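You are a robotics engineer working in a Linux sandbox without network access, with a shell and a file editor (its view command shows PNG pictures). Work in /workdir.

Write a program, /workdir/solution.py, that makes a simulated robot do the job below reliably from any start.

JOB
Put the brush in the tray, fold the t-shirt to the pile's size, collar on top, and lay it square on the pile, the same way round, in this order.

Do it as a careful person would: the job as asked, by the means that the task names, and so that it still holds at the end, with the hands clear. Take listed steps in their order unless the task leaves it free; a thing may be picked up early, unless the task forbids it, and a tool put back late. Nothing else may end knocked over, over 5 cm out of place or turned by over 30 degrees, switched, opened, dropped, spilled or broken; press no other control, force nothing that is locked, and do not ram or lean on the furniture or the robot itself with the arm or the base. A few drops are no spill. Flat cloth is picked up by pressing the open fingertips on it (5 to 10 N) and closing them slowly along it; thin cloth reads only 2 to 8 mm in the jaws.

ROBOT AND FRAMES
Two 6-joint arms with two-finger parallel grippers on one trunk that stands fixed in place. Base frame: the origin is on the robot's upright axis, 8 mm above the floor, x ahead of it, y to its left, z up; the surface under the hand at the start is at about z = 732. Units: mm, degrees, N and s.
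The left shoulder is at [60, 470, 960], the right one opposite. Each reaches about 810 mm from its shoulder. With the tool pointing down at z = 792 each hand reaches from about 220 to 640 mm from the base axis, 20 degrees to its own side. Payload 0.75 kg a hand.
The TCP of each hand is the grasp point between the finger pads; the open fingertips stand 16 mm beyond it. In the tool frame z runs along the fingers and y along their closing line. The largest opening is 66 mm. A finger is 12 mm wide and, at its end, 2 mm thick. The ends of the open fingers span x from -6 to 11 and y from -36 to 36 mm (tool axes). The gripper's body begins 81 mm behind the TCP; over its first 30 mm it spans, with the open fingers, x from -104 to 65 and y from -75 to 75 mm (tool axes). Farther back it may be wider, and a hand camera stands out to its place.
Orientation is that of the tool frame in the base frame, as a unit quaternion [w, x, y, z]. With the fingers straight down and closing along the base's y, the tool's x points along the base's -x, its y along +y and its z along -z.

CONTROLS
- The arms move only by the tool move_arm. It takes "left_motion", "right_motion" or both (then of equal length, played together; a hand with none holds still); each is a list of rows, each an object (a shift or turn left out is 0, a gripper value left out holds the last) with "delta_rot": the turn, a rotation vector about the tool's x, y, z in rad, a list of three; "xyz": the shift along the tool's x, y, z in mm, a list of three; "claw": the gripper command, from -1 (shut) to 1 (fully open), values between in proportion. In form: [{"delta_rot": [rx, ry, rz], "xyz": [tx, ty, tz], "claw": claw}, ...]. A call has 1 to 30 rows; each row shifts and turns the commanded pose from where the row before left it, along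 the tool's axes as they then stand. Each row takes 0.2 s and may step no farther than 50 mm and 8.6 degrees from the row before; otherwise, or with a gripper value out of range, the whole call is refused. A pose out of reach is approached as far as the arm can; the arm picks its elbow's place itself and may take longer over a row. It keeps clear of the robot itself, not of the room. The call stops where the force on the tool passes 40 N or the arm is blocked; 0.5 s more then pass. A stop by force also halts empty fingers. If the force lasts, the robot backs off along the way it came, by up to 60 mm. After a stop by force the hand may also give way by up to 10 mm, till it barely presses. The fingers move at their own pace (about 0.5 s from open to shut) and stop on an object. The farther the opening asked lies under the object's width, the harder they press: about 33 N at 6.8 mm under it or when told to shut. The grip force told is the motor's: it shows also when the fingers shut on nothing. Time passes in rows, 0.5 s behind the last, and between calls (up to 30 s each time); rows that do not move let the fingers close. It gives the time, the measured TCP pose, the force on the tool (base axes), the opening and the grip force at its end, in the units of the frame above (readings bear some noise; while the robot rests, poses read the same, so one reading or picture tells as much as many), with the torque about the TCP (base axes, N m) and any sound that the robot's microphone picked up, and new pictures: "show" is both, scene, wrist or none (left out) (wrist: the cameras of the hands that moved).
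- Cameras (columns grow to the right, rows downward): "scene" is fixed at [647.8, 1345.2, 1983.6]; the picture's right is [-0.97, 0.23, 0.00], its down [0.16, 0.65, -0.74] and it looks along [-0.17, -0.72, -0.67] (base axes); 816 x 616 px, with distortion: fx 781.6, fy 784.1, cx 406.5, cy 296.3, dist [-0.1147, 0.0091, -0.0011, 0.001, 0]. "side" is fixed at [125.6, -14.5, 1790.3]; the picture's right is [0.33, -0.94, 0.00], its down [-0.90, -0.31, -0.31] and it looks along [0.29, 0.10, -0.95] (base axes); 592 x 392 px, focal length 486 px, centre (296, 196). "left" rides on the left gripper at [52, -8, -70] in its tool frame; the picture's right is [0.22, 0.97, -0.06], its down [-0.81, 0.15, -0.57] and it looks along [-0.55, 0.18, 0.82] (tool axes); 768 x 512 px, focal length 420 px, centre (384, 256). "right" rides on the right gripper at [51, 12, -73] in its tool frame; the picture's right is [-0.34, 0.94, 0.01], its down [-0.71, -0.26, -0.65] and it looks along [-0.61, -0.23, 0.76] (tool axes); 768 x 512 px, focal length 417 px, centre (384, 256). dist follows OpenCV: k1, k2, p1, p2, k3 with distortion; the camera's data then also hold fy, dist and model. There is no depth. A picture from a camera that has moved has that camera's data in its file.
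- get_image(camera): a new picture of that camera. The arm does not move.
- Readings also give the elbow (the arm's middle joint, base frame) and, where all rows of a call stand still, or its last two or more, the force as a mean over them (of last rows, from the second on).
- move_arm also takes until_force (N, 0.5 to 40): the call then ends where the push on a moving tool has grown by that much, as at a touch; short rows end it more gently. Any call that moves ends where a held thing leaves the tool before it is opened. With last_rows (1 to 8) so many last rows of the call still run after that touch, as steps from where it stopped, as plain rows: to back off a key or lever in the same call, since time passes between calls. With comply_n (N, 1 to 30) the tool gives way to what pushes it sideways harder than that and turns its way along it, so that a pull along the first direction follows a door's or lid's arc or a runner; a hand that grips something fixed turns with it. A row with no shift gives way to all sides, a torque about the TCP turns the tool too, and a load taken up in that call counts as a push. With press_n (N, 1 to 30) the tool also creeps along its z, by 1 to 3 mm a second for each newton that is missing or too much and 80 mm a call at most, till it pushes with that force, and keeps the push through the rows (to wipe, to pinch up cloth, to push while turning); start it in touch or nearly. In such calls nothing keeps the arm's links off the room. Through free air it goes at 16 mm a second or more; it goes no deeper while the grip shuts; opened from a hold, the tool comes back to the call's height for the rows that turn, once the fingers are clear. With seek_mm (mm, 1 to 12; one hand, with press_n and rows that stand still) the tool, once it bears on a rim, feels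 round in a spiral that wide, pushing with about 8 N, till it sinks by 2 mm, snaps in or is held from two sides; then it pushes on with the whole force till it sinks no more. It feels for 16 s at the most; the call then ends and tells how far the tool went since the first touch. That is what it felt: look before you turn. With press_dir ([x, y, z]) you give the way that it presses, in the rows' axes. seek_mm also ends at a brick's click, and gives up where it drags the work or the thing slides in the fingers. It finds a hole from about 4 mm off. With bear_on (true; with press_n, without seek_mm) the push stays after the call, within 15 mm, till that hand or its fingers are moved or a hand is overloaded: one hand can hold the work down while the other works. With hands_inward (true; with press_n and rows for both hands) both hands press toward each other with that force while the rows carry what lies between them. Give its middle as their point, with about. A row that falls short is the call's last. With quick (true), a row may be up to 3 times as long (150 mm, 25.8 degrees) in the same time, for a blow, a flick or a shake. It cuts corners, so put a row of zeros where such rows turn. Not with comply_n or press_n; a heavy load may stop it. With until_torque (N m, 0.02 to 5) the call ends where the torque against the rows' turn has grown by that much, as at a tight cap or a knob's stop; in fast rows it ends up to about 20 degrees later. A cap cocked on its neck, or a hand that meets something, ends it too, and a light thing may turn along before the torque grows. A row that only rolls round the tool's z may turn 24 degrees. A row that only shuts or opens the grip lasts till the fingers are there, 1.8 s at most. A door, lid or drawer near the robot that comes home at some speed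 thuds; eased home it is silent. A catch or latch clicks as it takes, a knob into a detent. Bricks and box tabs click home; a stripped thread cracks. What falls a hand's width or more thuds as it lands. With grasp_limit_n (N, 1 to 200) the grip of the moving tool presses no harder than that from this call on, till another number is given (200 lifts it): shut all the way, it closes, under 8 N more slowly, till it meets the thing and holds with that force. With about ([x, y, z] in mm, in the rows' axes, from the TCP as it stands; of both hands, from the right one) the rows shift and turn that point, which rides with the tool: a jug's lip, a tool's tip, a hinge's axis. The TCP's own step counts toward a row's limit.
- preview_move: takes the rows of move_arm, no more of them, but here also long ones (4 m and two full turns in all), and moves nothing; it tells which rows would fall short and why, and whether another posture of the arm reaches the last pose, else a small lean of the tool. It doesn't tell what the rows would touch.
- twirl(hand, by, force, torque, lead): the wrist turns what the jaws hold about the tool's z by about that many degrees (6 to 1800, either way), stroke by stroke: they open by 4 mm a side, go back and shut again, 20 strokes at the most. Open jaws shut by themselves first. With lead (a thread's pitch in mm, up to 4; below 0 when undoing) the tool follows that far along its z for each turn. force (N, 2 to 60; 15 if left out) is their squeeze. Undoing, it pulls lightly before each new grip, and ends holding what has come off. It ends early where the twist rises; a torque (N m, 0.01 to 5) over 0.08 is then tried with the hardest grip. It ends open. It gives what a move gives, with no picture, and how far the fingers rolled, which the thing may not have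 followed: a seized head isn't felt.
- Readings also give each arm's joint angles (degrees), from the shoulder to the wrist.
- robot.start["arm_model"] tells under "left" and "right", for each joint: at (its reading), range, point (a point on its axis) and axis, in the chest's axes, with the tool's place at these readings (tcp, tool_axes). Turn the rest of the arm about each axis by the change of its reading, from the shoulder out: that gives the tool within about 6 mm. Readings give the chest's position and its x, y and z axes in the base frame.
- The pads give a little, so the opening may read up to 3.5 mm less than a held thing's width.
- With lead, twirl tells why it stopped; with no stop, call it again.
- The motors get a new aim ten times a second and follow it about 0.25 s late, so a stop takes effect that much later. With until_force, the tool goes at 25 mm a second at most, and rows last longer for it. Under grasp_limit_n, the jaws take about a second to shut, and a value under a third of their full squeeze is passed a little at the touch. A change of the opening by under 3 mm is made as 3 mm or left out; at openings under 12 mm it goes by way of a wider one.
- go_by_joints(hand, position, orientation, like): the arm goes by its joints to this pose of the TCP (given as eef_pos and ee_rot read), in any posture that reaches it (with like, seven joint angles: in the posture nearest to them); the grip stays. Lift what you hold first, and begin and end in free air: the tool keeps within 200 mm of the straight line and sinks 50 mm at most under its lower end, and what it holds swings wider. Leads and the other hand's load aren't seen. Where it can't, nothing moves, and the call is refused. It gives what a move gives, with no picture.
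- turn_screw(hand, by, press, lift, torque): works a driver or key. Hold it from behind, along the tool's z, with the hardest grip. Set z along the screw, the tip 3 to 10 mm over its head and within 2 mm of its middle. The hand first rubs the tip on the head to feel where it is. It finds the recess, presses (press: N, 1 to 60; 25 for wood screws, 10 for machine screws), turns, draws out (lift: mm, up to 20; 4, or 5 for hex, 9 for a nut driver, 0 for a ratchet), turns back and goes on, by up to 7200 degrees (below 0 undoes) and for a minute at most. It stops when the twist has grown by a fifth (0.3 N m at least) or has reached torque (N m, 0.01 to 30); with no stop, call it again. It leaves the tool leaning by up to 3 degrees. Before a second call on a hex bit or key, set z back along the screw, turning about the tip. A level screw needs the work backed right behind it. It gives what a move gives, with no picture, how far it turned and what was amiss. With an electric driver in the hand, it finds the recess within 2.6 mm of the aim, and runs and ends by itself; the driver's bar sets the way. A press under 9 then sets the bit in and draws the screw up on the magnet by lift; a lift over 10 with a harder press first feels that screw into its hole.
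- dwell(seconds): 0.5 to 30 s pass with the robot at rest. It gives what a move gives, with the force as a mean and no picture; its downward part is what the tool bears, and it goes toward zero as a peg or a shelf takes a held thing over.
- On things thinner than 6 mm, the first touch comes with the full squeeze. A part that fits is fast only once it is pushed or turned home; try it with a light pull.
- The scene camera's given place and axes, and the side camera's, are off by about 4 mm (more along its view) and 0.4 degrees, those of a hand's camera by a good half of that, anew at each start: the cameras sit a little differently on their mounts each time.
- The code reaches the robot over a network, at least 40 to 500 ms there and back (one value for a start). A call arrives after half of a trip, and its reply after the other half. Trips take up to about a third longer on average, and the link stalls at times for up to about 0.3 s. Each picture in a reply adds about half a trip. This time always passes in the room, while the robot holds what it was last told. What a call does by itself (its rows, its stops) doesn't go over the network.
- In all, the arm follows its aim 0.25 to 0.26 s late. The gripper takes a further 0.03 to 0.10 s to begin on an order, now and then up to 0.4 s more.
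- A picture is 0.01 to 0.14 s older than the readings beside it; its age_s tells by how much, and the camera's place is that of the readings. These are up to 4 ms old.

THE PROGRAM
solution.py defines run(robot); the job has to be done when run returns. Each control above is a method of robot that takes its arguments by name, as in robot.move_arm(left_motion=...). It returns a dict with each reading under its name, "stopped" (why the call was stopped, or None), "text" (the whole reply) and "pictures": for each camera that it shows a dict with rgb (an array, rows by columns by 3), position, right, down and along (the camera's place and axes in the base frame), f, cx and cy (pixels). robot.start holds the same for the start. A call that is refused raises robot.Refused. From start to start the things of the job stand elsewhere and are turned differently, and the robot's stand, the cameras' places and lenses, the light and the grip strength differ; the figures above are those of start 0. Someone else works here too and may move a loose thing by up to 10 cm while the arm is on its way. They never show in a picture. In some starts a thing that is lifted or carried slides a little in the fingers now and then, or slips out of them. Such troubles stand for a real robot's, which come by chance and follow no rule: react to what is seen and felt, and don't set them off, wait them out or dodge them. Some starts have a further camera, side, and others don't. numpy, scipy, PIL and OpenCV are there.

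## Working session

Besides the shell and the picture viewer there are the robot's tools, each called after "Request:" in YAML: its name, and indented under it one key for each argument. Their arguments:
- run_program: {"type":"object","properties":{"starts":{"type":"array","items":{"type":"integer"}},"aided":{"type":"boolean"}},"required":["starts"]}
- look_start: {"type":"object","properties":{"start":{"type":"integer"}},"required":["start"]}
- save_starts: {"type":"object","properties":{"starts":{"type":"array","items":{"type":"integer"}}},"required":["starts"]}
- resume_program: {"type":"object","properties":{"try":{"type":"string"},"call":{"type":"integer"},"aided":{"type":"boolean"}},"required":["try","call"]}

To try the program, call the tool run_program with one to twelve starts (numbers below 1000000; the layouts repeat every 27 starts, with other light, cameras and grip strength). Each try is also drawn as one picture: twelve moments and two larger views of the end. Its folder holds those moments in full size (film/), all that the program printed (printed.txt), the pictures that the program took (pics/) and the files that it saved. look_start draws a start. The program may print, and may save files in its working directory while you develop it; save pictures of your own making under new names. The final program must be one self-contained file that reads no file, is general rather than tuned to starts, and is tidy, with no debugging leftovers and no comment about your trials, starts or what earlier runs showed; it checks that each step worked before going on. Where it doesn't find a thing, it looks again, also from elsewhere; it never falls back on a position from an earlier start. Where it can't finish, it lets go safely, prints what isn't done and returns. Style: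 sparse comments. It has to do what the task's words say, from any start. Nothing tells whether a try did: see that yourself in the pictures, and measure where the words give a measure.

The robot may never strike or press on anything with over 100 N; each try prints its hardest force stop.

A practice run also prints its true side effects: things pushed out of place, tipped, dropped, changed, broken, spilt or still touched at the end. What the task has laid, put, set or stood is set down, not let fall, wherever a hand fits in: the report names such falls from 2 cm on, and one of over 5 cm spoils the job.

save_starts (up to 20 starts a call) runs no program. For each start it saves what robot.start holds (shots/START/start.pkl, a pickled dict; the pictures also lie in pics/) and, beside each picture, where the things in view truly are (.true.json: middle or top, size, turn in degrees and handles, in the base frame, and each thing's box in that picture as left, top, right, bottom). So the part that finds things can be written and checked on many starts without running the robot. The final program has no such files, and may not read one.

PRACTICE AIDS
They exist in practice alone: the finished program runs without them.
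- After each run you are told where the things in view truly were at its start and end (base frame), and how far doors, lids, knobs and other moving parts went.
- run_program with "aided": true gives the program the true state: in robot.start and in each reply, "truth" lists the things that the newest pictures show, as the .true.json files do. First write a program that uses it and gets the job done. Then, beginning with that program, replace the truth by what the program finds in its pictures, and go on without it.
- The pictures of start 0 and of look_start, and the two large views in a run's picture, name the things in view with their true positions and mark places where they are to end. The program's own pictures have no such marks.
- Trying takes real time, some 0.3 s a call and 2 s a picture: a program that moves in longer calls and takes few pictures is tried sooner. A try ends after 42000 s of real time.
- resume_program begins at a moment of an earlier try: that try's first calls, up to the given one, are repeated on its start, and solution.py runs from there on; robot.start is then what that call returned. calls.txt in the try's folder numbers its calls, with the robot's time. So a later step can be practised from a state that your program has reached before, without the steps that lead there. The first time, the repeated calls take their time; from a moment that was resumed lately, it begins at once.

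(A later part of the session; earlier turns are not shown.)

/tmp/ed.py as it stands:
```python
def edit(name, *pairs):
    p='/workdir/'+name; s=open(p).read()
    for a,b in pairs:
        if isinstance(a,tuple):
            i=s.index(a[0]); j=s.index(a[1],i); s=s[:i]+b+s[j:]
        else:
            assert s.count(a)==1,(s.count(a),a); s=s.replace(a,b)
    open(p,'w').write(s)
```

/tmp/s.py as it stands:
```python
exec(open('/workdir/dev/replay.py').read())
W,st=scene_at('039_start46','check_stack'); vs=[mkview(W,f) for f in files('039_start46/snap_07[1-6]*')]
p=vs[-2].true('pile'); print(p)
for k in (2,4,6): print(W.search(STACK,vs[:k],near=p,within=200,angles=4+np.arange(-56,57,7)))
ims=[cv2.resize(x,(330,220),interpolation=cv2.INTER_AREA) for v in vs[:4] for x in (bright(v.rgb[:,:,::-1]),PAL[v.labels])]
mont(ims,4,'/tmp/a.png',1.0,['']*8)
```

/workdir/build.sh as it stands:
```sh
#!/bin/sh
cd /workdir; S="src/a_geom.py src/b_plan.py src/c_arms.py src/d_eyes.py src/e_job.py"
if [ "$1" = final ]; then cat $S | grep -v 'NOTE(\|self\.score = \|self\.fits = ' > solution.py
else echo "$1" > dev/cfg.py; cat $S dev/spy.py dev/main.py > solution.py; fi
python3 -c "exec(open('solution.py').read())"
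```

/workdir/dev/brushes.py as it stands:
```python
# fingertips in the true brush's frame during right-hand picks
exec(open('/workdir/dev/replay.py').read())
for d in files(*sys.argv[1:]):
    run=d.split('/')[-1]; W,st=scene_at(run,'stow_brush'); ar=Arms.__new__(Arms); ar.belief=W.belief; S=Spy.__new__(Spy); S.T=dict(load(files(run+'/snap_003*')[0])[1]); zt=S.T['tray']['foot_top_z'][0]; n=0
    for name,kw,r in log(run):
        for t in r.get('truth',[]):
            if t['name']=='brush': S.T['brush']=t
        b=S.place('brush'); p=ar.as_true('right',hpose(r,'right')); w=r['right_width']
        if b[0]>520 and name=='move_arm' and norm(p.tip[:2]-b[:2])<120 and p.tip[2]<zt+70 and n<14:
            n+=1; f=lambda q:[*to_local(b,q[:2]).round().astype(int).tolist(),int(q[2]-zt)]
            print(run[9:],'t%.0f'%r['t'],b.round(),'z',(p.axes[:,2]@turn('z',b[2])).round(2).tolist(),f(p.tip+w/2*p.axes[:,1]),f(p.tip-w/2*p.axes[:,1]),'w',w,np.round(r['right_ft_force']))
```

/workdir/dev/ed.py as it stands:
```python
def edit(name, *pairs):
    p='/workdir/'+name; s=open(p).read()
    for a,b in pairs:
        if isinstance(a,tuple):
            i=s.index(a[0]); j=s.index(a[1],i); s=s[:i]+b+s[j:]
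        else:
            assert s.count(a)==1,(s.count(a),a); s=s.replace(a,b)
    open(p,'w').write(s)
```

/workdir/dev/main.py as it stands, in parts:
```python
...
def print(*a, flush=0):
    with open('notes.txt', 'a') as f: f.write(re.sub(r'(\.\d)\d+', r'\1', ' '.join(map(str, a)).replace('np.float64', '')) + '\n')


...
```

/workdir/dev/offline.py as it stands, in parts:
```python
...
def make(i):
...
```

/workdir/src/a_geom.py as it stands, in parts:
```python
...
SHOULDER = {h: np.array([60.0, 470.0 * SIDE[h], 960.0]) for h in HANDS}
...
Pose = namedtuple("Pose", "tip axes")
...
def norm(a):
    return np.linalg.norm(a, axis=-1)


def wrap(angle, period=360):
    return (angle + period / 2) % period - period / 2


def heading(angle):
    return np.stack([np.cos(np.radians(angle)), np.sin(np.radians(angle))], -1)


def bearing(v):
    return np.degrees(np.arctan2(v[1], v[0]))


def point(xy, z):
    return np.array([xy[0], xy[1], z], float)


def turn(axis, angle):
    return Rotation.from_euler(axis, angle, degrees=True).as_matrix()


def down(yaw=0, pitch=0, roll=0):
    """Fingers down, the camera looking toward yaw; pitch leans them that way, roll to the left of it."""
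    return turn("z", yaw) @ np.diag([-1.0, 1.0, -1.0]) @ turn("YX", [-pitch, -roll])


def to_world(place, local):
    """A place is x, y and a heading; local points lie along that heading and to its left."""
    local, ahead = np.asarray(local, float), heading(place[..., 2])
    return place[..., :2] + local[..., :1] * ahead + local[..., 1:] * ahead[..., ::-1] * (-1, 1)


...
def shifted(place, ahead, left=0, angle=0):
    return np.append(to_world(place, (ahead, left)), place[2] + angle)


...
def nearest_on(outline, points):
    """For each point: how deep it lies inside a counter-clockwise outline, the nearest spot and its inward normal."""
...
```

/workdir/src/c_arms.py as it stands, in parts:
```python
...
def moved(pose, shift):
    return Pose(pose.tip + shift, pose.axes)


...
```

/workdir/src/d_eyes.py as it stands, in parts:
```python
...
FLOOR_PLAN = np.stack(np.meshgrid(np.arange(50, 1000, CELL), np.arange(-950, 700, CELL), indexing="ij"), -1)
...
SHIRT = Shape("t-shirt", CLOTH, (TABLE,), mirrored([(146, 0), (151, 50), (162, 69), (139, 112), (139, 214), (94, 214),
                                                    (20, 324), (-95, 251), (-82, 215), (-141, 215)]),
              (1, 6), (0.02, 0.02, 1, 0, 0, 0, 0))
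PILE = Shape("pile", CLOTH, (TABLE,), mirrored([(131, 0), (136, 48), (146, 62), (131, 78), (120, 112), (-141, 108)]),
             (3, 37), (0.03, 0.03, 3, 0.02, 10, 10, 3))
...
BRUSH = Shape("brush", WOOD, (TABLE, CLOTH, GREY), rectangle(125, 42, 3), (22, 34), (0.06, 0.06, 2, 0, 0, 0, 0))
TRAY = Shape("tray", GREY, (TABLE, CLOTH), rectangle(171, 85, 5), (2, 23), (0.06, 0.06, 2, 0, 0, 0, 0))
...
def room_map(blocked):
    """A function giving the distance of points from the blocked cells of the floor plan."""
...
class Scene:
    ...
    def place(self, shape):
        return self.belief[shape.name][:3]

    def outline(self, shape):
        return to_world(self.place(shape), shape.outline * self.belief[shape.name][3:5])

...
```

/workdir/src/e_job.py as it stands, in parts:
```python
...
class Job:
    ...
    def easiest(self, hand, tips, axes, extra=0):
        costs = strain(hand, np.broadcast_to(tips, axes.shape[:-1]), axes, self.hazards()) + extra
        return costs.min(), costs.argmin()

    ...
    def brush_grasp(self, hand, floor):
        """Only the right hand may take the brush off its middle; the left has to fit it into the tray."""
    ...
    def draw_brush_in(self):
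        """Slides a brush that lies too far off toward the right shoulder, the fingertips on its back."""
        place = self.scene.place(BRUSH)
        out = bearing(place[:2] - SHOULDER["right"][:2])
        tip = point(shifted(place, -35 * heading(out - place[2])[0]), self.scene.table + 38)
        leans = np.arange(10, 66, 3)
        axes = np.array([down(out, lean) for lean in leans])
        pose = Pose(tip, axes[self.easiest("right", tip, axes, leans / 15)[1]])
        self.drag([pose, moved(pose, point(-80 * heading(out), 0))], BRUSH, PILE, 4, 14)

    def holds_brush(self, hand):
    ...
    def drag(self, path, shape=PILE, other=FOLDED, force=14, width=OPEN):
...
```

```bash
cd /workdir && for r in runs/053_*; do echo $r; cat $r/notes.txt | cut -c1-230; done; grep -n "grasp\|brush" runs/052_start125/notes.txt | cut -c1-220; cat dev/plans.py dev/replay.py
```

```text
runs/053_start125
== survey #16 t=23/22 zt+1 s[-4  1  0][309 656] p[-4  2  1][289 221] b[-6  5  1] t[-3  0  0]
drawn   #21 t=33/34 r e[-1 -2 -34] F[9 6 -6] w14.2 g0
brush   #26 t=40/40 right None 1011.3 zt+1 s[-4 1 0][309 656] p[-4 1 1][289 221] b[-9 -5 -12] t[-3 0 0]
grasp   #32 t=50/46 r e[6 1 11] F[0 -1 12] w20.8 g33
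TROUBLE stow_brush the brush is not to be seen
runs/053_start15
== survey #16 t=16/20 zt+0 s[-1  1  0][308 653] p[-3  2  2][291 222] b[-2  5  0] t[-1  0  0]
grasp   #22 t=24/25 r e[-2 0 -3] F[-12 -4 3] w39.0 g32
brush   #35 t=40/74 right 30 8.0 zt+0 s[0 1 0][308 653] p[-3 2 2][291 222] b[-1 3 1] t[-1 0 0]
grasp   #43 t=54/90 l e[1 -1 -1] F[6 -6 3] w38.3 g32
brush   #55 t=68/111 left 0 0.0 zt-0 s[0 1 0][308 654] p[-3 2 2][291 222] b[-2 0 0] t[-1 0 0]
== stow_brush #56 t=69/112 zt-0 s[0 1 0][308 654] p[-2  2  2][291 222] b[-2  0  0] t[-1  1  0]
runs/053_start26
== survey #19 t=17/23 zt+3 s[-1 -1  0][307 653] p[-3  0  1][291 221] b[-4  2  1] t[ 0 -3  0]
drawn   #27 t=28/30 r e[3 3 -2] F[10 4 8] w13.7 g0
brush   #33 t=33/36 right None 9.7 zt+2 s[-1 -1 0][307 653] p[-3 0 1][291 221] b[-2 1 -1] t[0 -3 0]
grasp   #40 t=43/42 r e[-1 0 -5] F[-19 -7 2] w41.7 g33
brush   #51 t=56/82 right 25 1.7 zt+2 s[0 -1 0][307 654] p[-3 0 1][292 222] b[1 0 1] t[0 -3 0]
grasp   #58 t=69/93 l e[1 -1 2] F[-6 7 3] w41.4 g33
brush   #72 t=83/118 left 0 0.0 zt+2 s[0 -1 0][308 654] p[-3 0 1][292 222] b[0 -2 0] t[0 -3 0]
== stow_brush #73 t=85/119 zt+2 s[ 0 -1  0][308 654] p[-3  0  1][292 222] b[ 0 -2  0] t[ 0 -1  0]
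runs/053_start44
== survey #19 t=26/25 zt+2 s[-5  1  0][305 652] p[-6  3  1][289 222] b[-6  2  0] t[-4 -1  0]
drawn   #25 t=36/33 r e[-4 -1 -40] F[9 5 -7] w13.8 g0
brush   #31 t=43/40 right None 1011.0 zt+2 s[-5 1 0][305 652] p[-6 3 1][289 222] b[-20 -4 -1] t[-4 -1 0]
grasp   #37 t=54/46 r e[-1 1 -2] F[-13 -6 7] w34.9 g33
brush   #48 t=71/82 right 0 4.5 zt+2 s[-5 1 0][305 652] p[-6 3 1][289 222] b[-3 0 -9] t[-4 -1 0]
grasp   #55 t=88/96 l e[3 3 -1] F[-4 9 1] w34.6 g34
   ! 57 grasp ['stopped in row 6 (left hand): the held thing left the tool; the commanded pose is now the measured one']
brush   #63 t=100/137 left -5 0.1 zt+2 s[-5 1 0][305 652] p[-6 3 1][289 222] b[-9 -3 0] t[-4 -1 0]
grasp   #69 t=113/149 l e[-2 0 -4] F[1 -1 2] w40.7 g33
brush   #83 t=130/178 left 0 0.0 zt+1 s[-5 1 0][305 652] p[-6 3 1][289 222] b[-5 0 0] t[-4 -1 0]
== stow_brush #84 t=134/180 zt+1 s[-5  1  0][305 652] p[-6  3  1][289 222] b[-5  0  0] t[-4 -1  0]
2:grasp   #22 t=37/37 r e[6 2 14] F[-2 -1 8] w20.4 g32
3:brush   #25 t=39/41 right None 10.1 zt+2 s[-5 1 0][308 655] p[-4 3 1][289 221] b[-5 -1 0] t[-3 0 0]
4:grasp   #31 t=49/48 r e[5 2 15] F[-9 -6 7] w20.2 g33
5:brush   #34 t=51/53 right None 10.0 zt+1 s[-5 1 0][308 655] p[-4 3 1][289 221] b[-4 -1 0] t[-3 0 0]
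6:grasp   #40 t=61/59 r e[7 3 15] F[-4 -2 6] w20.4 g29
7:brush   #43 t=64/63 right None 10.2 zt+1 s[-5 1 0][308 655] p[-4 3 1][289 221] b[-4 -2 0] t[-3 0 0]
8:grasp   #49 t=75/71 r e[6 3 16] F[-11 -6 7] w19.9 g32
9:brush   #52 t=77/75 right None 10.6 zt+1 s[-5 1 0][308 655] p[-4 2 1][289 221] b[-4 -1 0] t[-3 0 0]
10:grasp   #58 t=87/81 r e[6 2 15] F[-6 -4 6] w20.9 g33
11:brush   #61 t=89/86 right None 1010.9 zt+1 s[-4 1 0][308 655] p[-4 2 1][289 221] b[-4 -1 0] t[-3 0 0]
12:grasp   #67 t=99/94 r e[6 2 16] F[-10 -6 7] w20.4 g33
13:brush   #70 t=101/98 right None 1011.9 zt+1 s[-4 1 0][308 655] p[-4 2 1][289 221] b[-5 -2 0] t[-3 0 0]
14:grasp   #76 t=111/105 r e[3 -1 3] F[-3 -2 3] w45.0 g32
15:brush   #85 t=127/189 right -10 1012.5 zt+1 s[-4 1 0][308 655] p[-4 2 1][289 221] b[-2 1 1] t[-3 0 0]
16:grasp   #93 t=144/218 l e[2 -1 -1] F[-1 0 2] w40.8 g33
17:brush   #105 t=162/249 left -5 0.1 zt+1 s[-4 1 0][309 655] p[-4 2 1][289 221] b[-3 0 0] t[-3 0 0]
18:== stow_brush #106 t=165/250 zt+1 s[-4  1  0][309 655] p[-4  2  1][289 221] b[-3  0  0] t[-3  0  0]
exec(open('/workdir/dev/offline.py').read().split("if __name__")[0])
def ang(ax,h,yaw):
    ax=turn('z',-yaw)@ax; z=ax[:,2]; y=ax[:,1]*np.sign(ax[0,1]+ax[2,1])
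    return '%d/%d/%d'%tuple(np.degrees([np.arcsin(y[2]),np.arcsin(-SIDE[h]*z[1]),np.arcsin(y[1])]).round())
def show(P,idx):
    yw=[bearing(a.tip-b.tip)-90 for a,b in zip(*P.values())]
    return ' '.join(('in ' if SIDE[h]*P[h][-1].axes[1,0]<0 else 'out ')+' '.join(ang(P[h][i].axes,h,yw[i]) for i in idx)+' |' for h in HANDS)
for i in range(int(sys.argv[1]),27,2):
    J=make(i); W=J.scene; J.clutter&=FLOOR_PLAN[...,1]<W.place(TRAY)[1]+40
    lack=norm(to_world(J.fold_line(), (0, -112)) - SHOULDER["right"][:2]) - 615
    if lack>20: W.belief.mean[W.belief.slots[SHIRT.name][1]]-=lack
    g=J.choose_pinch(); c=J.choose_places(g); c1,P1=J.first_route(J.spot,g)
    W.suppose(FOLDED,J.spot-(0,0,90)); W.suppose(PILE,J.dock-(0,0,90)); c2,P=J.second_route()
    print('%2d'%i,*g.values(),J.spot.astype(int),J.dock.astype(int),round(c1),show(P1,(-8,)),round(c2),show(P,(2,7)),flush=True)
# replays a run's logged replies through the current code (as long as it makes the same kind of calls)
import sys; sys.path.insert(0,'/workdir/dev'); from tools import *
exec(''.join(open('/workdir/src/%s.py'%n).read() for n in 'a_geom b_plan c_arms d_eyes e_job'.split())+open('/workdir/dev/spy.py').read())
def NOTE(*a): pass
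def hpose(r,h):
    ax=Rotation.from_quat(np.roll(r[h+'_ee_rot'],-1)).as_matrix(); return Pose(r[h+'_eef_pos']+16*ax[:,2],ax)
def scene_at(run,step):
    st=pickle.load(open(files(run+'/ck_%s.pkl'%step)[0],'rb')); W=Scene(); vars(W.belief).update(st['belief']); W.palettes=st['pal']; return W,st
def mkview(W,f):
    c,T,r=load(f); n=c['name']; v=View(W.belief,n,c,hpose(r,n),r[n+'_width']) if n in HANDS else View(W.belief,n,c)
    v.classify(*W.palettes[n]); v.T=T; v.rgb=c['rgb']; v.r=r; v.tag=label(f); S=Spy.__new__(Spy); S.T=T; v.true=S.place; return v
PAL=np.array([[60,0,60],[150,200,200],[255,120,0],[0,100,255],[90,90,90],[0,160,0]],np.uint8)
```

```bash
cd /workdir && python3 dev/brushes.py '052_start125' 2>&1 | head -40; ls runs | tail -30; du -sh runs; df -h /workdir | tail -1
```

```text
125 t32 [ 678. -126.  -58.] z [-0.01, 0.57, -0.82] [-5, 5, 66] [-5, -49, 29] w 66.0 [-13.  -8.   3.]
125 t33 [ 678. -126.  -58.] z [-0.01, 0.57, -0.82] [-7, 6, 66] [-7, -48, 28] w 66.0 [-13.  -8.   2.]
125 t35 [ 678. -126.  -58.] z [-0.01, 0.57, -0.82] [-6, 22, 41] [-6, -32, 4] w 66.0 [-14.  -9.   4.]
125 t37 [ 689. -119.  -59.] z [-0.02, 0.6, -0.8] [-6, -2, 43] [-6, -18, 30] w 20.4 [-2. -1.  8.]
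125 t45 [ 679. -125.  -59.] z [-0.01, 0.57, -0.82] [-3, 4, 65] [-3, -51, 27] w 66.0 [-12.  -8.   3.]
125 t46 [ 679. -125.  -59.] z [-0.01, 0.57, -0.82] [-5, 7, 65] [-6, -47, 27] w 66.0 [-13.  -7.   2.]
125 t48 [ 679. -125.  -59.] z [-0.01, 0.57, -0.82] [-5, 21, 41] [-5, -33, 3] w 66.0 [-14.  -8.   3.]
125 t49 [ 690. -118.  -60.] z [-0.02, 0.6, -0.8] [-5, -3, 43] [-4, -19, 31] w 20.2 [-9. -6.  7.]
125 t57 [ 679. -124.  -60.] z [-0.01, 0.57, -0.82] [-1, 5, 65] [-2, -50, 27] w 65.8 [-13.  -7.   3.]
125 t58 [ 679. -124.  -60.] z [-0.01, 0.57, -0.82] [-3, 8, 64] [-3, -47, 27] w 65.8 [-13.  -8.   3.]
125 t60 [ 679. -124.  -60.] z [-0.02, 0.57, -0.82] [-4, 22, 39] [-4, -32, 2] w 65.8 [-14.  -9.   3.]
125 t61 [ 692. -117.  -61.] z [-0.02, 0.6, -0.8] [-4, -2, 43] [-4, -18, 30] w 20.4 [-4. -2.  6.]
125 t70 [ 682. -122.  -61.] z [-0.01, 0.57, -0.82] [-1, 6, 65] [-1, -49, 27] w 66.0 [-13.  -8.   2.]
125 t71 [ 682. -122.  -61.] z [-0.01, 0.57, -0.82] [-3, 8, 64] [-3, -47, 27] w 66.0 [-14.  -8.   2.]
048_start46
048_start47
048_start51
048_start56
048_start62
048_start65
048_start70
049_start46
050_start46
051_start109
051_start111
051_start112
051_start117
051_start118
051_start120
051_start125
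051_start131
052_start112
052_start117
052_start118
052_start120
052_start121
052_start122
052_start125
052_start126
052_start131
053_start125
053_start15
053_start26
053_start44
5.6G	runs
/dev/vda        252G  7.3G   74G   9% /
```

```bash
cd /workdir && cat dev/offline.py | head -50; cat > /tmp/b.py <<'E'
exec(open('/workdir/dev/offline.py').read().split("if __name__")[0])
for i in range(27):
    J=make(i); W=J.scene; J.obstacles={}; J.clutter&=FLOOR_PLAN[...,1]<W.place(TRAY)[1]+40
    b=W.place(BRUSH); d=b[:2]-SHOULDER['right'][:2]; c,p,pitch=J.brush_grasp('right',W.table)
    z=p.axes[:,2]@turn('z',b[2])
    print(i,b.round(),'dist',round(norm(d)),'off-radial',round(wrap(b[2]-bearing(d),180)),'cost %.1f'%c,'pitch',pitch,'roll',round(np.degrees(np.arcsin(z[1]))),'gap shirt',round(-nearest_on(W.outline(SHIRT),W.outline(BRUSH))[0].max()),'pile',round(-nearest_on(W.outline(PILE),W.outline(BRUSH))[0].max()),'clutter',round(room_map(J.clutter)(W.outline(BRUSH)).min()))
E
python3 /tmp/b.py
```

```text
# plans all layouts from the truth, without the robot
import sys,time; sys.path.insert(0,'/workdir/dev'); from truth import truth
exec(''.join(open('/workdir/src/%s.py'%n).read() for n in 'a_geom b_plan c_arms d_eyes e_job'.split())+open('/workdir/dev/spy.py').read())
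LEAN=[]
def NOTE(job,tag,g=None,c=(),*m):
    if tag=='lean': LEAN.append('%d/%.0f'%(abs(m[0][1]),m[1]))
def make(i):
    T=truth(i); S=Spy.__new__(Spy); S.T=T; q=shifted(S.place('shirt'),20,490,180); T['pile']=T['piles'][-1] if T['piles'] else dict(centre=q,yaw=q[2]-90)
    J=Job.__new__(Job); J.scene=W=Scene(); J.obstacles={}; J.pile=PILE; B=W.belief
    B.mean[B.slots['table']]=T['tray']['foot_top_z'][0]
    W.suppose(SHIRT,S.place('shirt')); W.suppose(PILE,S.place('pile')); W.suppose(TRAY,S.place('tray')+[0,0,90]); W.suppose(BRUSH,S.place('brush'))
    J.obstacles['tray']=W.place(TRAY),W.size(TRAY)/2,W.table+45
    J.right_limit=W.outline(PILE)[:,1].min()-75; home=W.place(PILE); sh=W.place(SHIRT); L=to_local(sh,FLOOR_PLAN)
    clear=(L[...,0]<178)&(L[...,0]>-480)&(L[...,1]<680)&(L[...,1]>-500)
    clear&=~covered(to_world(shifted(home,146+25+100,-45),rectangle(200,170)))&~covered(to_world(shifted(sh,-350,100),rectangle(100,300)))
    J.clear,J.clutter=clear,~clear&(np.cumsum(clear,0)>8); J.home=home
    return J
if __name__=='__main__':
  for i in map(int,sys.argv[1:]):
    J=make(i); W=J.scene; t=time.time(); grips=J.choose_pinch(); c=J.choose_places(grips); t1=time.time()
    W.suppose(FOLDED,J.spot+(0,0,90*J.collar_side)); goal=J.dock+(0,0,90*J.collar_side); o=[]
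    for pile,a,b,tab,bes in ((PILE,J.home,goal,DRAGS,[FOLDED]),(STACK,goal,shifted(J.home,-4),PUSHES,[])):
        J.pile=pile; tr=J.stroke_trouble(bes); plan=plan_strokes(a,b,tab,tr); p=a; cs=[]; LEAN.clear()
        for s in plan:
            cs.append(round(tr(p[None],s[None])[0]))
            if pile is STACK:
                lean,flip,roll=np.array(list(itertools.product(range(10,41,5),(1,-1),range(-30,31,10)))).T
                ps=slid(p,s,np.linspace(0,1,12)); ps=np.vstack([shifted(p,*(-28*heading(s[2]))),ps,shifted(ps[-1],*(-24*heading(s[2])))])
                J.stroke_path(ps,s[:2],W.table+9,np.column_stack([s[2]+90*(1-flip),flip*lean,roll]),((lean-35)/11)**2+(roll/20)**2)
            p=slid(p,s)
        o.append('%s e%d/%d %s'%(cs,norm((p-b)[:2]),wrap(p[2]-b[2]),' '.join(LEAN)))
    W.suppose(PILE,goal); c2=J.second_route()[0]
    print(i,*([J.home.round().astype(int),list(grips.values()),J.spot.astype(int),J.dock.astype(int),'%.0f %.0f'%(c,c2),'t%.0f+%.0f'%(t1-t,time.time()-t1)] if os.environ.get('P') else o),flush=True)
0 [ 715. -241.  -28.] dist 694 off-radial -47 cost 5.8 pitch 35 roll 15 gap shirt 99 pile 132 clutter 75
1 [ 708. -141. -135.] dist 727 off-radial 18 cost 22.8 pitch 55 roll 25 gap shirt 127 pile 218 clutter 0
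2 [ 691. -199.  140.] dist 687 off-radial -63 cost 6.3 pitch -25 roll -20 gap shirt 42 pile 147 clutter 60
3 [ 577. -223.  178.] dist 573 off-radial -28 cost 0.1 pitch -5 roll 0 gap shirt 23 pile 87 clutter 60
4 [ 686. -326.  -17.] dist 642 off-radial -30 cost 5.5 pitch 20 roll 10 gap shirt 153 pile 145 clutter 67
5 [ 729. -316.   38.] dist 686 off-radial 25 cost 13.2 pitch 55 roll 10 gap shirt 135 pile 153 clutter 0
6 [ 674. -221.  -89.] dist 663 off-radial 69 cost 4.3 pitch 20 roll 20 gap shirt 85 pile 95 clutter 35
7 [ 705. -316.  100.] dist 663 off-radial 87 cost 29.3 pitch 0 roll -25 gap shirt 109 pile 199 clutter 0
8 [ 696. -171. -175.] dist 703 off-radial -20 cost 4.8 pitch 45 roll -5 gap shirt 53 pile 309 clutter 0
9 [ 624. -437.   77.] dist 565 off-radial 74 cost 7.1 pitch 45 roll -10 gap shirt 90 pile 154 clutter 25
10 [ 669. -159. -117.] dist 684 off-radial 36 cost 17.1 pitch 50 roll 10 gap shirt 95 pile 177 clutter 0
11 [ 697. -192.   23.] dist 695 off-radial -1 cost 3.2 pitch 35 roll 0 gap shirt 40 pile 99 clutter 25
12 [ 660. -376.  143.] dist 607 off-radial -46 cost 3.6 pitch -30 roll 10 gap shirt 114 pile 76 clutter 10
13 [ 674. -130.   76.] dist 702 off-radial 47 cost 6.5 pitch 35 roll -20 gap shirt 42 pile 189 clutter 46
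14 [ 626. -254.  -28.] dist 606 off-radial -49 cost 0.5 pitch 10 roll 5 gap shirt 30 pile 108 clutter 82
15 [ 713. -207.   78.] dist 704 off-radial 56 cost 10.5 pitch 40 roll -20 gap shirt 105 pile 152 clutter 10
16 [ 652. -115.   78.] dist 690 off-radial 47 cost 26.4 pitch 30 roll -35 gap shirt 92 pile 212 clutter 0
17 [ 678. -126.  -58.] dist 707 off-radial -87 cost 1011.8 pitch 5 roll 35 gap shirt 34 pile 176 clutter 30
18 [ 672. -334.  103.] dist 627 off-radial -90 cost 2.0 pitch 0 roll -15 gap shirt 89 pile 103 clutter 40
19 [ 651. -328. -117.] dist 608 off-radial 49 cost 6.3 pitch 35 roll 20 gap shirt 139 pile 163 clutter 0
20 [ 665. -244.  -83.] dist 646 off-radial 77 cost 5.6 pitch 20 roll 20 gap shirt 60 pile 136 clutter 55
21 [ 694. -241.   88.] dist 674 off-radial 68 cost 5.3 pitch 20 roll -20 gap shirt 108 pile 111 clutter 15
22 [ 643. -445. -102.] dist 584 off-radial 76 cost 11.8 pitch 50 roll 25 gap shirt 139 pile 87 clutter 0
23 [ 681. -227.  136.] dist 667 off-radial -65 cost 20.4 pitch 50 roll -30 gap shirt 93 pile 229 clutter 0
24 [ 715. -362.   91.] dist 664 off-radial 82 cost 5.4 pitch 5 roll -25 gap shirt 53 pile 122 clutter 65
25 [ 710. -298. -100.] dist 672 off-radial 65 cost 12.7 pitch -10 roll 35 gap shirt 133 pile 80 clutter 10
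26 [ 738. -209.   64.] dist 727 off-radial 43 cost 18.8 pitch 55 roll -30 gap shirt 153 pile 190 clutter 0
```

```bash
cd /workdir && ls runs/053_start44 | head -80 | tr '\n' ' '; python3 dev/brushes.py '053_start44' '053_start125' '053_start26' '053_start15'
```

```text
calls.txt ck_stow_brush.pkl ck_survey.pkl film film.png log.pkl notes.txt pics printed.txt snap_000_start_scene.pkl snap_001_start_right.pkl snap_002_start_left.pkl snap_003_start_side.pkl snap_004_survey_left.pkl snap_005_survey_right.pkl snap_006_survey_scene.pkl snap_007_survey_side.pkl snap_008_survey_left.pkl snap_009_survey_right.pkl snap_010_survey_scene.pkl snap_011_survey_side.pkl snap_012_survey_left.pkl snap_013_survey_right.pkl snap_014_survey_left.pkl snap_015_survey_right.pkl snap_016_survey_scene.pkl snap_017_survey_side.pkl snap_018_stow_brush_right.pkl snap_019_stow_brush_scene.pkl snap_020_stow_brush_side.pkl snap_021_drawn_right.pkl snap_022_drawn_scene.pkl snap_023_drawn_side.pkl snap_024_brush_right.pkl snap_025_grasp_right.pkl snap_026_grasp_scene.pkl snap_027_grasp_side.pkl snap_028_brush_left.pkl snap_029_grasp_left.pkl snap_030_grasp_scene.pkl snap_031_grasp_side.pkl snap_032_brush_left.pkl snap_033_grasp_left.pkl snap_034_grasp_scene.pkl snap_035_grasp_side.pkl snap_036_grasp_left.pkl snap_037_grasp_scene.pkl snap_038_grasp_side.pkl solution.py 44 t29 [ 678. -126.  -58.] z [0.03, 0.63, -0.77] [-13, -6, 60] [1, -7, 60] w 13.8 [-8. -6.  2.]
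44 t33 [ 678. -126.  -58.] z [0.02, 0.63, -0.77] [-13, -6, 40] [1, -7, 40] w 13.8 [-12.  -7.   4.]
44 t36 [ 652. -141.  -61.] z [-0.02, 0.62, -0.78] [-14, -58, 2] [-1, -58, 2] w 13.8 [ 9.  5. -7.]
44 t49 [ 652. -141.  -61.] z [-0.0, 0.31, -0.95] [-9, 21, 44] [-7, -42, 23] w 66.0 [-15.  -8.   2.]
44 t51 [ 652. -141.  -61.] z [-0.01, 0.32, -0.95] [-7, 26, 53] [-6, -36, 32] w 66.0 [-17.  -8.   2.]
44 t52 [ 652. -141.  -61.] z [-0.01, 0.37, -0.93] [-8, 36, 32] [-7, -25, 8] w 66.0 [-10.  -5.   7.]
44 t54 [ 657. -138.  120.] z [0.0, -0.37, -0.93] [7, -16, 23] [7, 16, 10] w 34.9 [-13.  -6.   7.]
44 t56 [ 649. -143.  120.] z [0.0, -0.32, -0.95] [7, -16, 31] [7, 17, 20] w 34.9 [ 4.  1. -6.]Traceback (most recent call last):
  File "/workdir/dev/brushes.py", line 4, in <module>
    run=d.split('/')[-1]; W,st=scene_at(run,'stow_brush'); ar=Arms.__new__(Arms); ar.belief=W.belief; S=Spy.__new__(Spy); S.T=dict(load(files(run+'/snap_003*')[0])[1]); zt=S.T['tray']['foot_top_z'][0]; n=0
                               ~~~~~~~~^^^^^^^^^^^^^^^^^^
  File "<string>", line 8, in scene_at
IndexError: list index out of range
```

```bash
cd /workdir && cat > /tmp/e.py <<'E'
exec(open('dev/ed.py').read())
edit('src/e_job.py',
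('''        """Slides a brush that lies too far off toward the right shoulder, the fingertips on its back."""
        place = self.scene.place(BRUSH)
        out = bearing(place[:2] - SHOULDER["right"][:2])
        tip = point(shifted(place, -35 * heading(out - place[2])[0]), self.scene.table + 38)
        leans = np.arange(10, 66, 3)
        axes = np.array([down(out, lean) for lean in leans])
        pose = Pose(tip, axes[self.easiest("right", tip, axes, leans / 15)[1]])
        self.drag([pose, moved(pose, point(-80 * heading(out), 0))], BRUSH, PILE, 4, 14)
''','''        """Slides the brush toward the right shoulder, the fingertips on the far side of its back lest it tip over."""
        place = self.scene.place(BRUSH)
        away = place[:2] - SHOULDER["right"][:2]
        tip = point(to_world(place, (-35, 18) * heading(bearing(away) - place[2])), self.scene.table + 38)
        leans = np.arange(10, 66, 3)
        axes = np.array([down(bearing(away), lean) for lean in leans])
        pose = Pose(tip, axes[self.easiest("right", tip, axes, leans / 15)[1]])
        stroke = -np.clip(norm(away) - 665, 35, 80) * away / norm(away)
        self.drag([pose, moved(pose, point(stroke, 0))], BRUSH, PILE, 4, 14)
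'''))
E
python3 /tmp/e.py && ./build.sh "dict(noside='odd',stop='stow_brush')"
```

```text
(no output)
```

Request:
run_program:
  starts: [17,44,71,125,26]
  aided: true

```text
start 17: the program ran to its end; ended at 147 s after 109 calls; force stops 0; side effects: none; picture: runs/054_start17/film.png
truly, at the start (base frame, mm): brush middle [678.0, -126.0, 762.0], turned -148.0 degrees; tray top [306.0, 395.0, 748.0], turned -88.0 degrees; blue work t-shirt middle [451.0, 69.0, 748.0], its own corners (two of the hem, then the upper outer ends) [[315.0, -150.0, 746.0], [301.0, 279.0, 746.0], [406.0, 387.0, 747.0], [428.0, -251.0, 747.0]], the middle of its top edge [303.0, 64.0, 752.0], 59% lying open; tray middle [306.0, 395.0, 756.0], turned -88.0 degrees
truly, at the end (base frame, mm): brush middle [313.0, 394.0, 766.0], turned -178.0 degrees; tray top [306.0, 395.0, 748.0], turned -88.0 degrees; blue work t-shirt middle [451.0, 69.0, 748.0], its own corners (two of the hem, then the upper outer ends) [[315.0, -150.0, 746.0], [301.0, 279.0, 746.0], [406.0, 387.0, 746.0], [428.0, -251.0, 746.0]], the middle of its top edge [303.0, 64.0, 752.0], 59% lying open; tray middle [306.0, 395.0, 757.0], turned -88.0 degrees; folded blue work t-shirt middle [443.0, -417.0, 776.0], turned -78.0 degrees; folded blue work t-shirt middle [459.0, -417.0, 754.0], turned -81.0 degrees; glasses case middle [671.0, -517.0, 762.0], turned -114.0 degrees

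start 44: the program ran to its end; ended at 234 s after 150 calls; force stops 0; side effects: none; picture: runs/054_start44/film.png
truly, at the start (base frame, mm): brush middle [678.0, -126.0, 762.0], turned -148.0 degrees; tray top [306.0, 395.0, 748.0], turned -88.0 degrees; blue work t-shirt middle [451.0, 69.0, 748.0], its own corners (two of the hem, then the upper outer ends) [[315.0, -150.0, 746.0], [301.0, 279.0, 746.0], [406.0, 387.0, 747.0], [428.0, -251.0, 747.0]], the middle of its top edge [303.0, 64.0, 752.0], 59% lying open; tray middle [306.0, 395.0, 756.0], turned -88.0 degrees
truly, at the end (base frame, mm): brush middle [305.0, 398.0, 766.0], turned -177.0 degrees; tray top [306.0, 395.0, 748.0], turned -88.0 degrees; blue work t-shirt middle [452.0, 70.0, 748.0], its own corners (two of the hem, then the upper outer ends) [[316.0, -150.0, 746.0], [301.0, 279.0, 746.0], [406.0, 387.0, 747.0], [431.0, -250.0, 746.0]], the middle of its top edge [303.0, 64.0, 752.0], 59% lying open; tray middle [306.0, 395.0, 757.0], turned -88.0 degrees; folded blue work t-shirt middle [443.0, -417.0, 776.0], turned -78.0 degrees; folded blue work t-shirt middle [459.0, -417.0, 754.0], turned -81.0 degrees; glasses case middle [671.0, -517.0, 762.0], turned -114.0 degrees

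start 71: the program ran to its end; ended at 109 s after 86 calls; force stops 0; side effects: none; picture: runs/054_start71/film.png
truly, at the start (base frame, mm): brush middle [678.0, -126.0, 762.0], turned -148.0 degrees; tray top [306.0, 395.0, 748.0], turned -88.0 degrees; blue work t-shirt middle [451.0, 69.0, 748.0], its own corners (two of the hem, then the upper outer ends) [[315.0, -150.0, 746.0], [301.0, 279.0, 746.0], [406.0, 387.0, 747.0], [428.0, -251.0, 747.0]], the middle of its top edge [303.0, 64.0, 752.0], 59% lying open; tray middle [306.0, 395.0, 756.0], turned -88.0 degrees; folded blue work t-shirt middle [443.0, -417.0, 776.0], turned -78.0 degrees
truly, at the end (base frame, mm): brush middle [312.0, 392.0, 766.0], turned -178.0 degrees; tray top [306.0, 395.0, 748.0], turned -88.0 degrees; blue work t-shirt middle [451.0, 69.0, 748.0], its own corners (two of the hem, then the upper outer ends) [[315.0, -150.0, 746.0], [301.0, 279.0, 746.0], [406.0, 387.0, 746.0], [428.0, -251.0, 746.0]], the middle of its top edge [303.0, 64.0, 752.0], 59% lying open; tray middle [306.0, 395.0, 757.0], turned -88.0 degrees; folded blue work t-shirt middle [443.0, -417.0, 776.0], turned -78.0 degrees; folded blue work t-shirt middle [459.0, -417.0, 754.0], turned -81.0 degrees; glasses case middle [671.0, -517.0, 762.0], turned -114.0 degrees

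start 125: the program ran to its end; ended at 182 s after 109 calls; force stops 0; side effects: none; picture: runs/054_start125/film.png
truly, at the start (base frame, mm): brush middle [678.0, -126.0, 762.0], turned -148.0 degrees; tray top [306.0, 395.0, 748.0], turned -88.0 degrees; blue work t-shirt middle [451.0, 70.0, 748.0], its own corners (two of the hem, then the upper outer ends) [[315.0, -149.0, 746.0], [301.0, 279.0, 746.0], [406.0, 387.0, 747.0], [428.0, -250.0, 747.0]], the middle of its top edge [303.0, 65.0, 752.0], 59% lying open; tray middle [306.0, 395.0, 756.0], turned -88.0 degrees; folded blue work t-shirt middle [443.0, -417.0, 776.0], turned -78.0 degrees; folded blue work t-shirt middle [459.0, -417.0, 754.0], turned -80.0 degrees
truly, at the end (base frame, mm): brush middle [313.0, 392.0, 766.0], turned -178.0 degrees; tray top [306.0, 395.0, 748.0], turned -88.0 degrees; blue work t-shirt middle [451.0, 70.0, 749.0], its own corners (two of the hem, then the upper outer ends) [[315.0, -149.0, 746.0], [301.0, 279.0, 747.0], [406.0, 387.0, 748.0], [429.0, -250.0, 747.0]], the middle of its top edge [303.0, 65.0, 752.0], 59% lying open; tray middle [306.0, 395.0, 757.0], turned -88.0 degrees; folded blue work t-shirt middle [443.0, -417.0, 776.0], turned -78.0 degrees; folded blue work t-shirt middle [459.0, -417.0, 754.0], turned -80.0 degrees; glasses case middle [671.0, -517.0, 762.0], turned -114.0 degrees

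start 26: the program ran to its end; ended at 85 s after 73 calls; force stops 0; side effects: none; picture: runs/054_start26/film.png
truly, at the start (base frame, mm): brush middle [738.0, -209.0, 756.0], turned -26.0 degrees; tray top [270.0, 355.0, 742.0], turned -88.0 degrees; blue work t-shirt middle [414.0, 29.0, 742.0], its own corners (two of the hem, then the upper outer ends) [[276.0, -190.0, 739.0], [264.0, 239.0, 740.0], [370.0, 347.0, 741.0], [388.0, -291.0, 741.0]], the middle of its top edge [265.0, 24.0, 746.0], 59% lying open; tray middle [270.0, 355.0, 750.0], turned -88.0 degrees; folded blue work t-shirt middle [401.0, -445.0, 769.0], turned -82.0 degrees
truly, at the end (base frame, mm): brush middle [278.0, 345.0, 760.0], turned -178.0 degrees; tray top [270.0, 355.0, 742.0], turned -88.0 degrees; blue work t-shirt middle [414.0, 29.0, 742.0], its own corners (two of the hem, then the upper outer ends) [[276.0, -190.0, 739.0], [264.0, 239.0, 741.0], [370.0, 346.0, 741.0], [388.0, -291.0, 741.0]], the middle of its top edge [265.0, 24.0, 746.0], 59% lying open; tray middle [270.0, 355.0, 750.0], turned -88.0 degrees; folded blue work t-shirt middle [401.0, -445.0, 769.0], turned -82.0 degrees; folded blue work t-shirt middle [418.0, -448.0, 748.0], turned -84.0 degrees; glasses case middle [639.0, -557.0, 807.0], turned 43.0 degrees
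```

```bash
cd /workdir && for r in runs/054_*; do echo $r; cat $r/notes.txt | sed 's/zt.*b\[/b[/' | cut -c1-170; done;  python3 dev/brushes.py '054_start44' '054_start17'
```

```text
runs/054_start125
== survey #16 t=24/28 b[-6  5  0] t[-3  0  0]
drawn   #23 t=36/39 r e[2 0 -4] F[5 4 7] w14.2 g0
brush   #28 t=43/46 right None 1011.2 b[-4 -2 0] t[-3 0 0]
drawn   #34 t=55/57 r e[3 2 -3] F[6 5 7] w14.2 g0
brush   #39 t=62/64 right None 18.7 b[-5 -1 1] t[-3 0 0]
drawn   #45 t=74/73 r e[4 2 -2] F[6 5 7] w13.9 g0
brush   #50 t=80/80 right None 10.7 b[-3 0 0] t[-3 0 0]
drawn   #56 t=92/90 r e[3 1 -2] F[8 4 6] w13.8 g0
brush   #61 t=98/96 right None 10.5 b[-4 -1 0] t[-3 0 0]
drawn   #67 t=110/109 r e[4 1 -2] F[11 7 4] w13.8 g0
brush   #72 t=117/125 right None 10.1 b[-3 -1 0] t[-3 0 0]
grasp   #79 t=128/140 r e[-1 1 -4] F[-6 -3 5] w43.3 g33
brush   #89 t=144/230 right 5 5.1 b[-3 1 0] t[-3 0 0]
grasp   #96 t=161/247 l e[1 -2 1] F[0 -1 2] w40.8 g33
brush   #108 t=178/272 left 0 0.0 b[-4 1 0] t[-3 0 0]
== stow_brush #109 t=181/274 b[-4  1  0] t[-3  1  0]
runs/054_start17
== survey #16 t=18/24 b[-6  3  0] t[-3 -1  0]
drawn   #23 t=28/33 r e[0 1 -6] F[6 2 7] w13.8 g0
brush   #28 t=34/40 right None 1011.1 b[-6 3 0] t[-3 -1 0]
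drawn   #34 t=44/49 r e[4 -1 -5] F[6 2 7] w13.9 g0
brush   #39 t=49/55 right None 26.8 b[-7 3 0] t[-3 -1 0]
drawn   #45 t=59/64 r e[4 -1 -5] F[7 3 6] w14.2 g0
brush   #50 t=64/70 right None 10.6 b[-6 3 0] t[-3 -1 0]
drawn   #56 t=74/78 r e[4 2 -4] F[8 4 6] w14.2 g0
brush   #61 t=80/84 right None 10.4 b[-6 3 0] t[-3 -1 0]
drawn   #67 t=90/94 r e[4 2 -4] F[10 6 4] w14.2 g0
brush   #72 t=95/107 right None 10.2 b[-6 3 0] t[-4 -1 0]
grasp   #79 t=104/117 r e[-2 1 -6] F[-16 -8 5] w43.0 g33
brush   #89 t=117/189 right 5 5.3 b[-6 2 1] t[-3 -1 0]
grasp   #96 t=131/211 l e[2 0 1] F[-3 3 2] w40.6 g33
brush   #108 t=145/238 left 0 0.0 b[-4 0 0] t[-3 -1 0]
== stow_brush #109 t=147/239 b[-4  0  0] t[-4  0  0]
runs/054_start26
== survey #19 t=19/30 b[-4  2  1] t[ 0 -3  0]
drawn   #27 t=29/40 r e[2 4 -3] F[9 3 8] w13.7 g0
brush   #33 t=34/46 right None 9.7 b[-3 0 1] t[0 -3 0]
grasp   #40 t=44/55 r e[-2 -1 -6] F[-18 -6 2] w42.0 g33
brush   #51 t=57/95 right 30 3.3 b[1 0 1] t[0 -3 0]
grasp   #58 t=70/111 l e[1 -2 4] F[-4 6 2] w41.4 g33
brush   #72 t=84/139 left 0 0.0 b[0 -1 -1] t[0 -3 0]
== stow_brush #73 t=85/140 b[ 0 -1 -1] t[ 0 -1  0]
runs/054_start44
== survey #19 t=26/33 b[-6  2  1] t[-4 -1  0]
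drawn   #26 t=38/44 r e[1 2 -7] F[6 2 7] w13.8 g0
brush   #32 t=44/52 right None 1011.0 b[-6 2 0] t[-4 -1 0]
drawn   #39 t=58/63 r e[4 0 -7] F[6 4 7] w13.8 g0
brush   #45 t=65/71 right None 26.7 b[-6 2 0] t[-4 -1 0]
drawn   #52 t=78/81 r e[4 0 -7] F[6 3 6] w13.6 g0
brush   #58 t=85/89 right None 10.8 b[-6 3 0] t[-4 -1 0]
drawn   #65 t=99/100 r e[4 1 -6] F[7 4 6] w14.0 g0
brush   #71 t=106/108 right None 10.7 b[-6 2 0] t[-4 -1 0]
drawn   #78 t=119/119 r e[5 0 -6] F[10 6 4] w13.8 g0
brush   #84 t=126/131 right None 10.4 b[-6 2 1] t[-4 -1 0]
grasp   #91 t=138/143 r e[1 0 -5] F[6 3 5] w44.5 g32
   ! 93 grasp ['stopped in row 7 (right hand): the held thing left the tool; the commanded pose is now the measured one']
brush   #99 t=151/197 right 0 5.4 b[-4 -1 3] t[-4 -1 0]
grasp   #106 t=166/235 r e[-1 1 -3] F[-3 -2 2] w41.6 g33
brush   #117 t=181/292 right 30 2.8 b[-6 0 -1] t[-4 -1 0]
grasp   #123 t=197/309 l e[-2 0 -3] F[-9 10 3] w40.7 g33
   ! 124 grasp ['stopped in row 3 (left hand): the held thing left the tool; the commanded pose is now the measured one']
brush   #129 t=202/335 left None 0.0 b[-5 1 -1] t[-4 -1 0]
grasp   #136 t=214/351 l e[-3 5 -7] F[-10 10 1] w40.9 g33
brush   #149 t=230/381 left 0 0.0 b[-5 1 0] t[-5 -1 0]
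== stow_brush #150 t=234/382 b[-5  1  0] t[-5  0  0]
runs/054_start71
== survey #16 t=17/23 b[-7  4  0] t[-5 -1  0]
drawn   #22 t=25/32 r e[3 0 -5] F[7 3 6] w14.1 g0
brush   #27 t=30/38 right None 1011.0 b[-6 1 0] t[-6 -1 0]
drawn   #33 t=40/46 r e[4 0 -4] F[7 2 6] w13.6 g0
brush   #38 t=45/52 right None 10.5 b[-6 2 1] t[-6 -1 0]
drawn   #44 t=54/63 r e[4 1 -3] F[11 5 4] w14.2 g0
brush   #49 t=60/73 right None 10.2 b[-5 2 0] t[-6 -1 0]
grasp   #56 t=68/84 r e[0 0 -5] F[-10 -6 3] w42.9 g32
brush   #66 t=81/143 right 5 5.4 b[-5 1 0] t[-6 -1 0]
grasp   #73 t=94/170 l e[2 -1 0] F[-1 0 4] w40.8 g33
brush   #85 t=108/202 left 0 0.0 b[-6 -1 0] t[-6 -1 0]
== stow_brush #86 t=109/203 b[-6 -1  0] t[-6  0  0]
44 t30 [ 678. -126.  -58.] z [0.03, 0.71, -0.7] [-14, 12, 60] [0, 11, 60] w 13.8 [-10.  -7.   2.]
44 t34 [ 678. -126.  -58.] z [0.03, 0.71, -0.7] [-14, 12, 41] [0, 11, 41] w 13.8 [-12.  -7.   4.]
44 t37 [ 678. -126.  -58.] z [0.02, 0.74, -0.67] [-16, -14, 37] [-2, -15, 37] w 13.8 [8. 3. 6.]
44 t38 [ 674. -128.  -58.] z [0.02, 0.74, -0.67] [-16, -17, 36] [-3, -18, 36] w 13.8 [6. 2. 7.]
44 t50 [ 677. -126.  -58.] z [0.04, 0.69, -0.72] [-11, 6, 47] [3, 6, 47] w 13.8 [-9. -7.  3.]
44 t51 [ 677. -126.  -58.] z [0.04, 0.7, -0.72] [-10, 12, 56] [3, 11, 57] w 13.8 [-13.  -9.   2.]
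44 t55 [ 677. -126.  -58.] z [0.04, 0.71, -0.7] [-11, 12, 37] [3, 11, 37] w 13.8 [2. 1. 4.]
44 t58 [ 675. -127.  -58.] z [0.03, 0.73, -0.69] [-12, -18, 36] [1, -19, 36] w 13.8 [6. 4. 7.]
44 t70 [ 677. -126.  -58.] z [0.03, 0.7, -0.71] [-10, 8, 50] [3, 7, 50] w 13.6 [-2. -1.  3.]
44 t72 [ 677. -126.  -58.] z [0.03, 0.7, -0.71] [-11, 10, 54] [3, 10, 54] w 13.6 [-12.  -9.   3.]
44 t75 [ 677. -126.  -58.] z [0.03, 0.71, -0.7] [-11, 11, 37] [2, 11, 37] w 13.6 [1. 1. 4.]
44 t78 [ 674. -128.  -58.] z [0.03, 0.73, -0.69] [-12, -16, 36] [1, -17, 36] w 13.6 [6. 3. 6.]
44 t91 [ 676. -127.  -58.] z [0.04, 0.7, -0.72] [-10, 7, 47] [3, 7, 47] w 14.0 [-9. -5.  3.]
44 t92 [ 676. -127.  -58.] z [0.04, 0.7, -0.71] [-11, 11, 55] [3, 10, 55] w 14.0 [-12.  -9.   3.]
17 t22 [ 678. -126.  -58.] z [0.02, 0.71, -0.71] [-13, 13, 56] [0, 12, 56] w 13.8 [-13.  -7.   4.]
17 t22 [ 678. -126.  -58.] z [0.02, 0.71, -0.7] [-14, 15, 59] [0, 14, 59] w 13.8 [-11.  -7.   1.]
17 t24 [ 678. -126.  -58.] z [0.02, 0.72, -0.69] [-14, 17, 47] [0, 16, 46] w 13.8 [2. 0. 2.]
17 t27 [ 678. -126.  -58.] z [0.02, 0.74, -0.67] [-17, -14, 39] [-3, -15, 39] w 13.8 [7. 4. 6.]
17 t28 [ 674. -128.  -58.] z [0.02, 0.74, -0.67] [-17, -18, 38] [-3, -19, 38] w 13.8 [6. 2. 7.]
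17 t38 [ 677. -126.  -58.] z [0.03, 0.7, -0.71] [-13, 9, 51] [1, 8, 51] w 14.2 [-1. -1.  3.]
17 t38 [ 677. -126.  -58.] z [0.03, 0.7, -0.71] [-13, 11, 54] [1, 10, 54] w 14.2 [-12.  -8.   3.]
17 t41 [ 677. -126.  -58.] z [0.03, 0.72, -0.7] [-13, 12, 39] [1, 11, 39] w 14.2 [3. 2. 4.]
17 t44 [ 675. -127.  -58.] z [0.03, 0.73, -0.69] [-13, -18, 38] [1, -19, 38] w 13.9 [6. 2. 7.]
17 t53 [ 676. -127.  -58.] z [0.03, 0.7, -0.72] [-10, 6, 49] [4, 6, 49] w 14.2 [-7. -3.  3.]
17 t54 [ 676. -127.  -58.] z [0.03, 0.7, -0.72] [-14, 10, 56] [1, 10, 56] w 14.2 [-12.  -9.   3.]
17 t56 [ 676. -127.  -58.] z [0.03, 0.71, -0.7] [-14, 11, 39] [0, 11, 39] w 14.2 [-2. -2.  6.]
17 t59 [ 674. -128.  -58.] z [0.03, 0.73, -0.69] [-14, -17, 38] [0, -17, 38] w 14.2 [7. 3. 6.]
17 t68 [ 674. -128.  -58.] z [0.03, 0.69, -0.72] [-13, 8, 47] [1, 8, 47] w 14.2 [-12.  -7.   4.]
```

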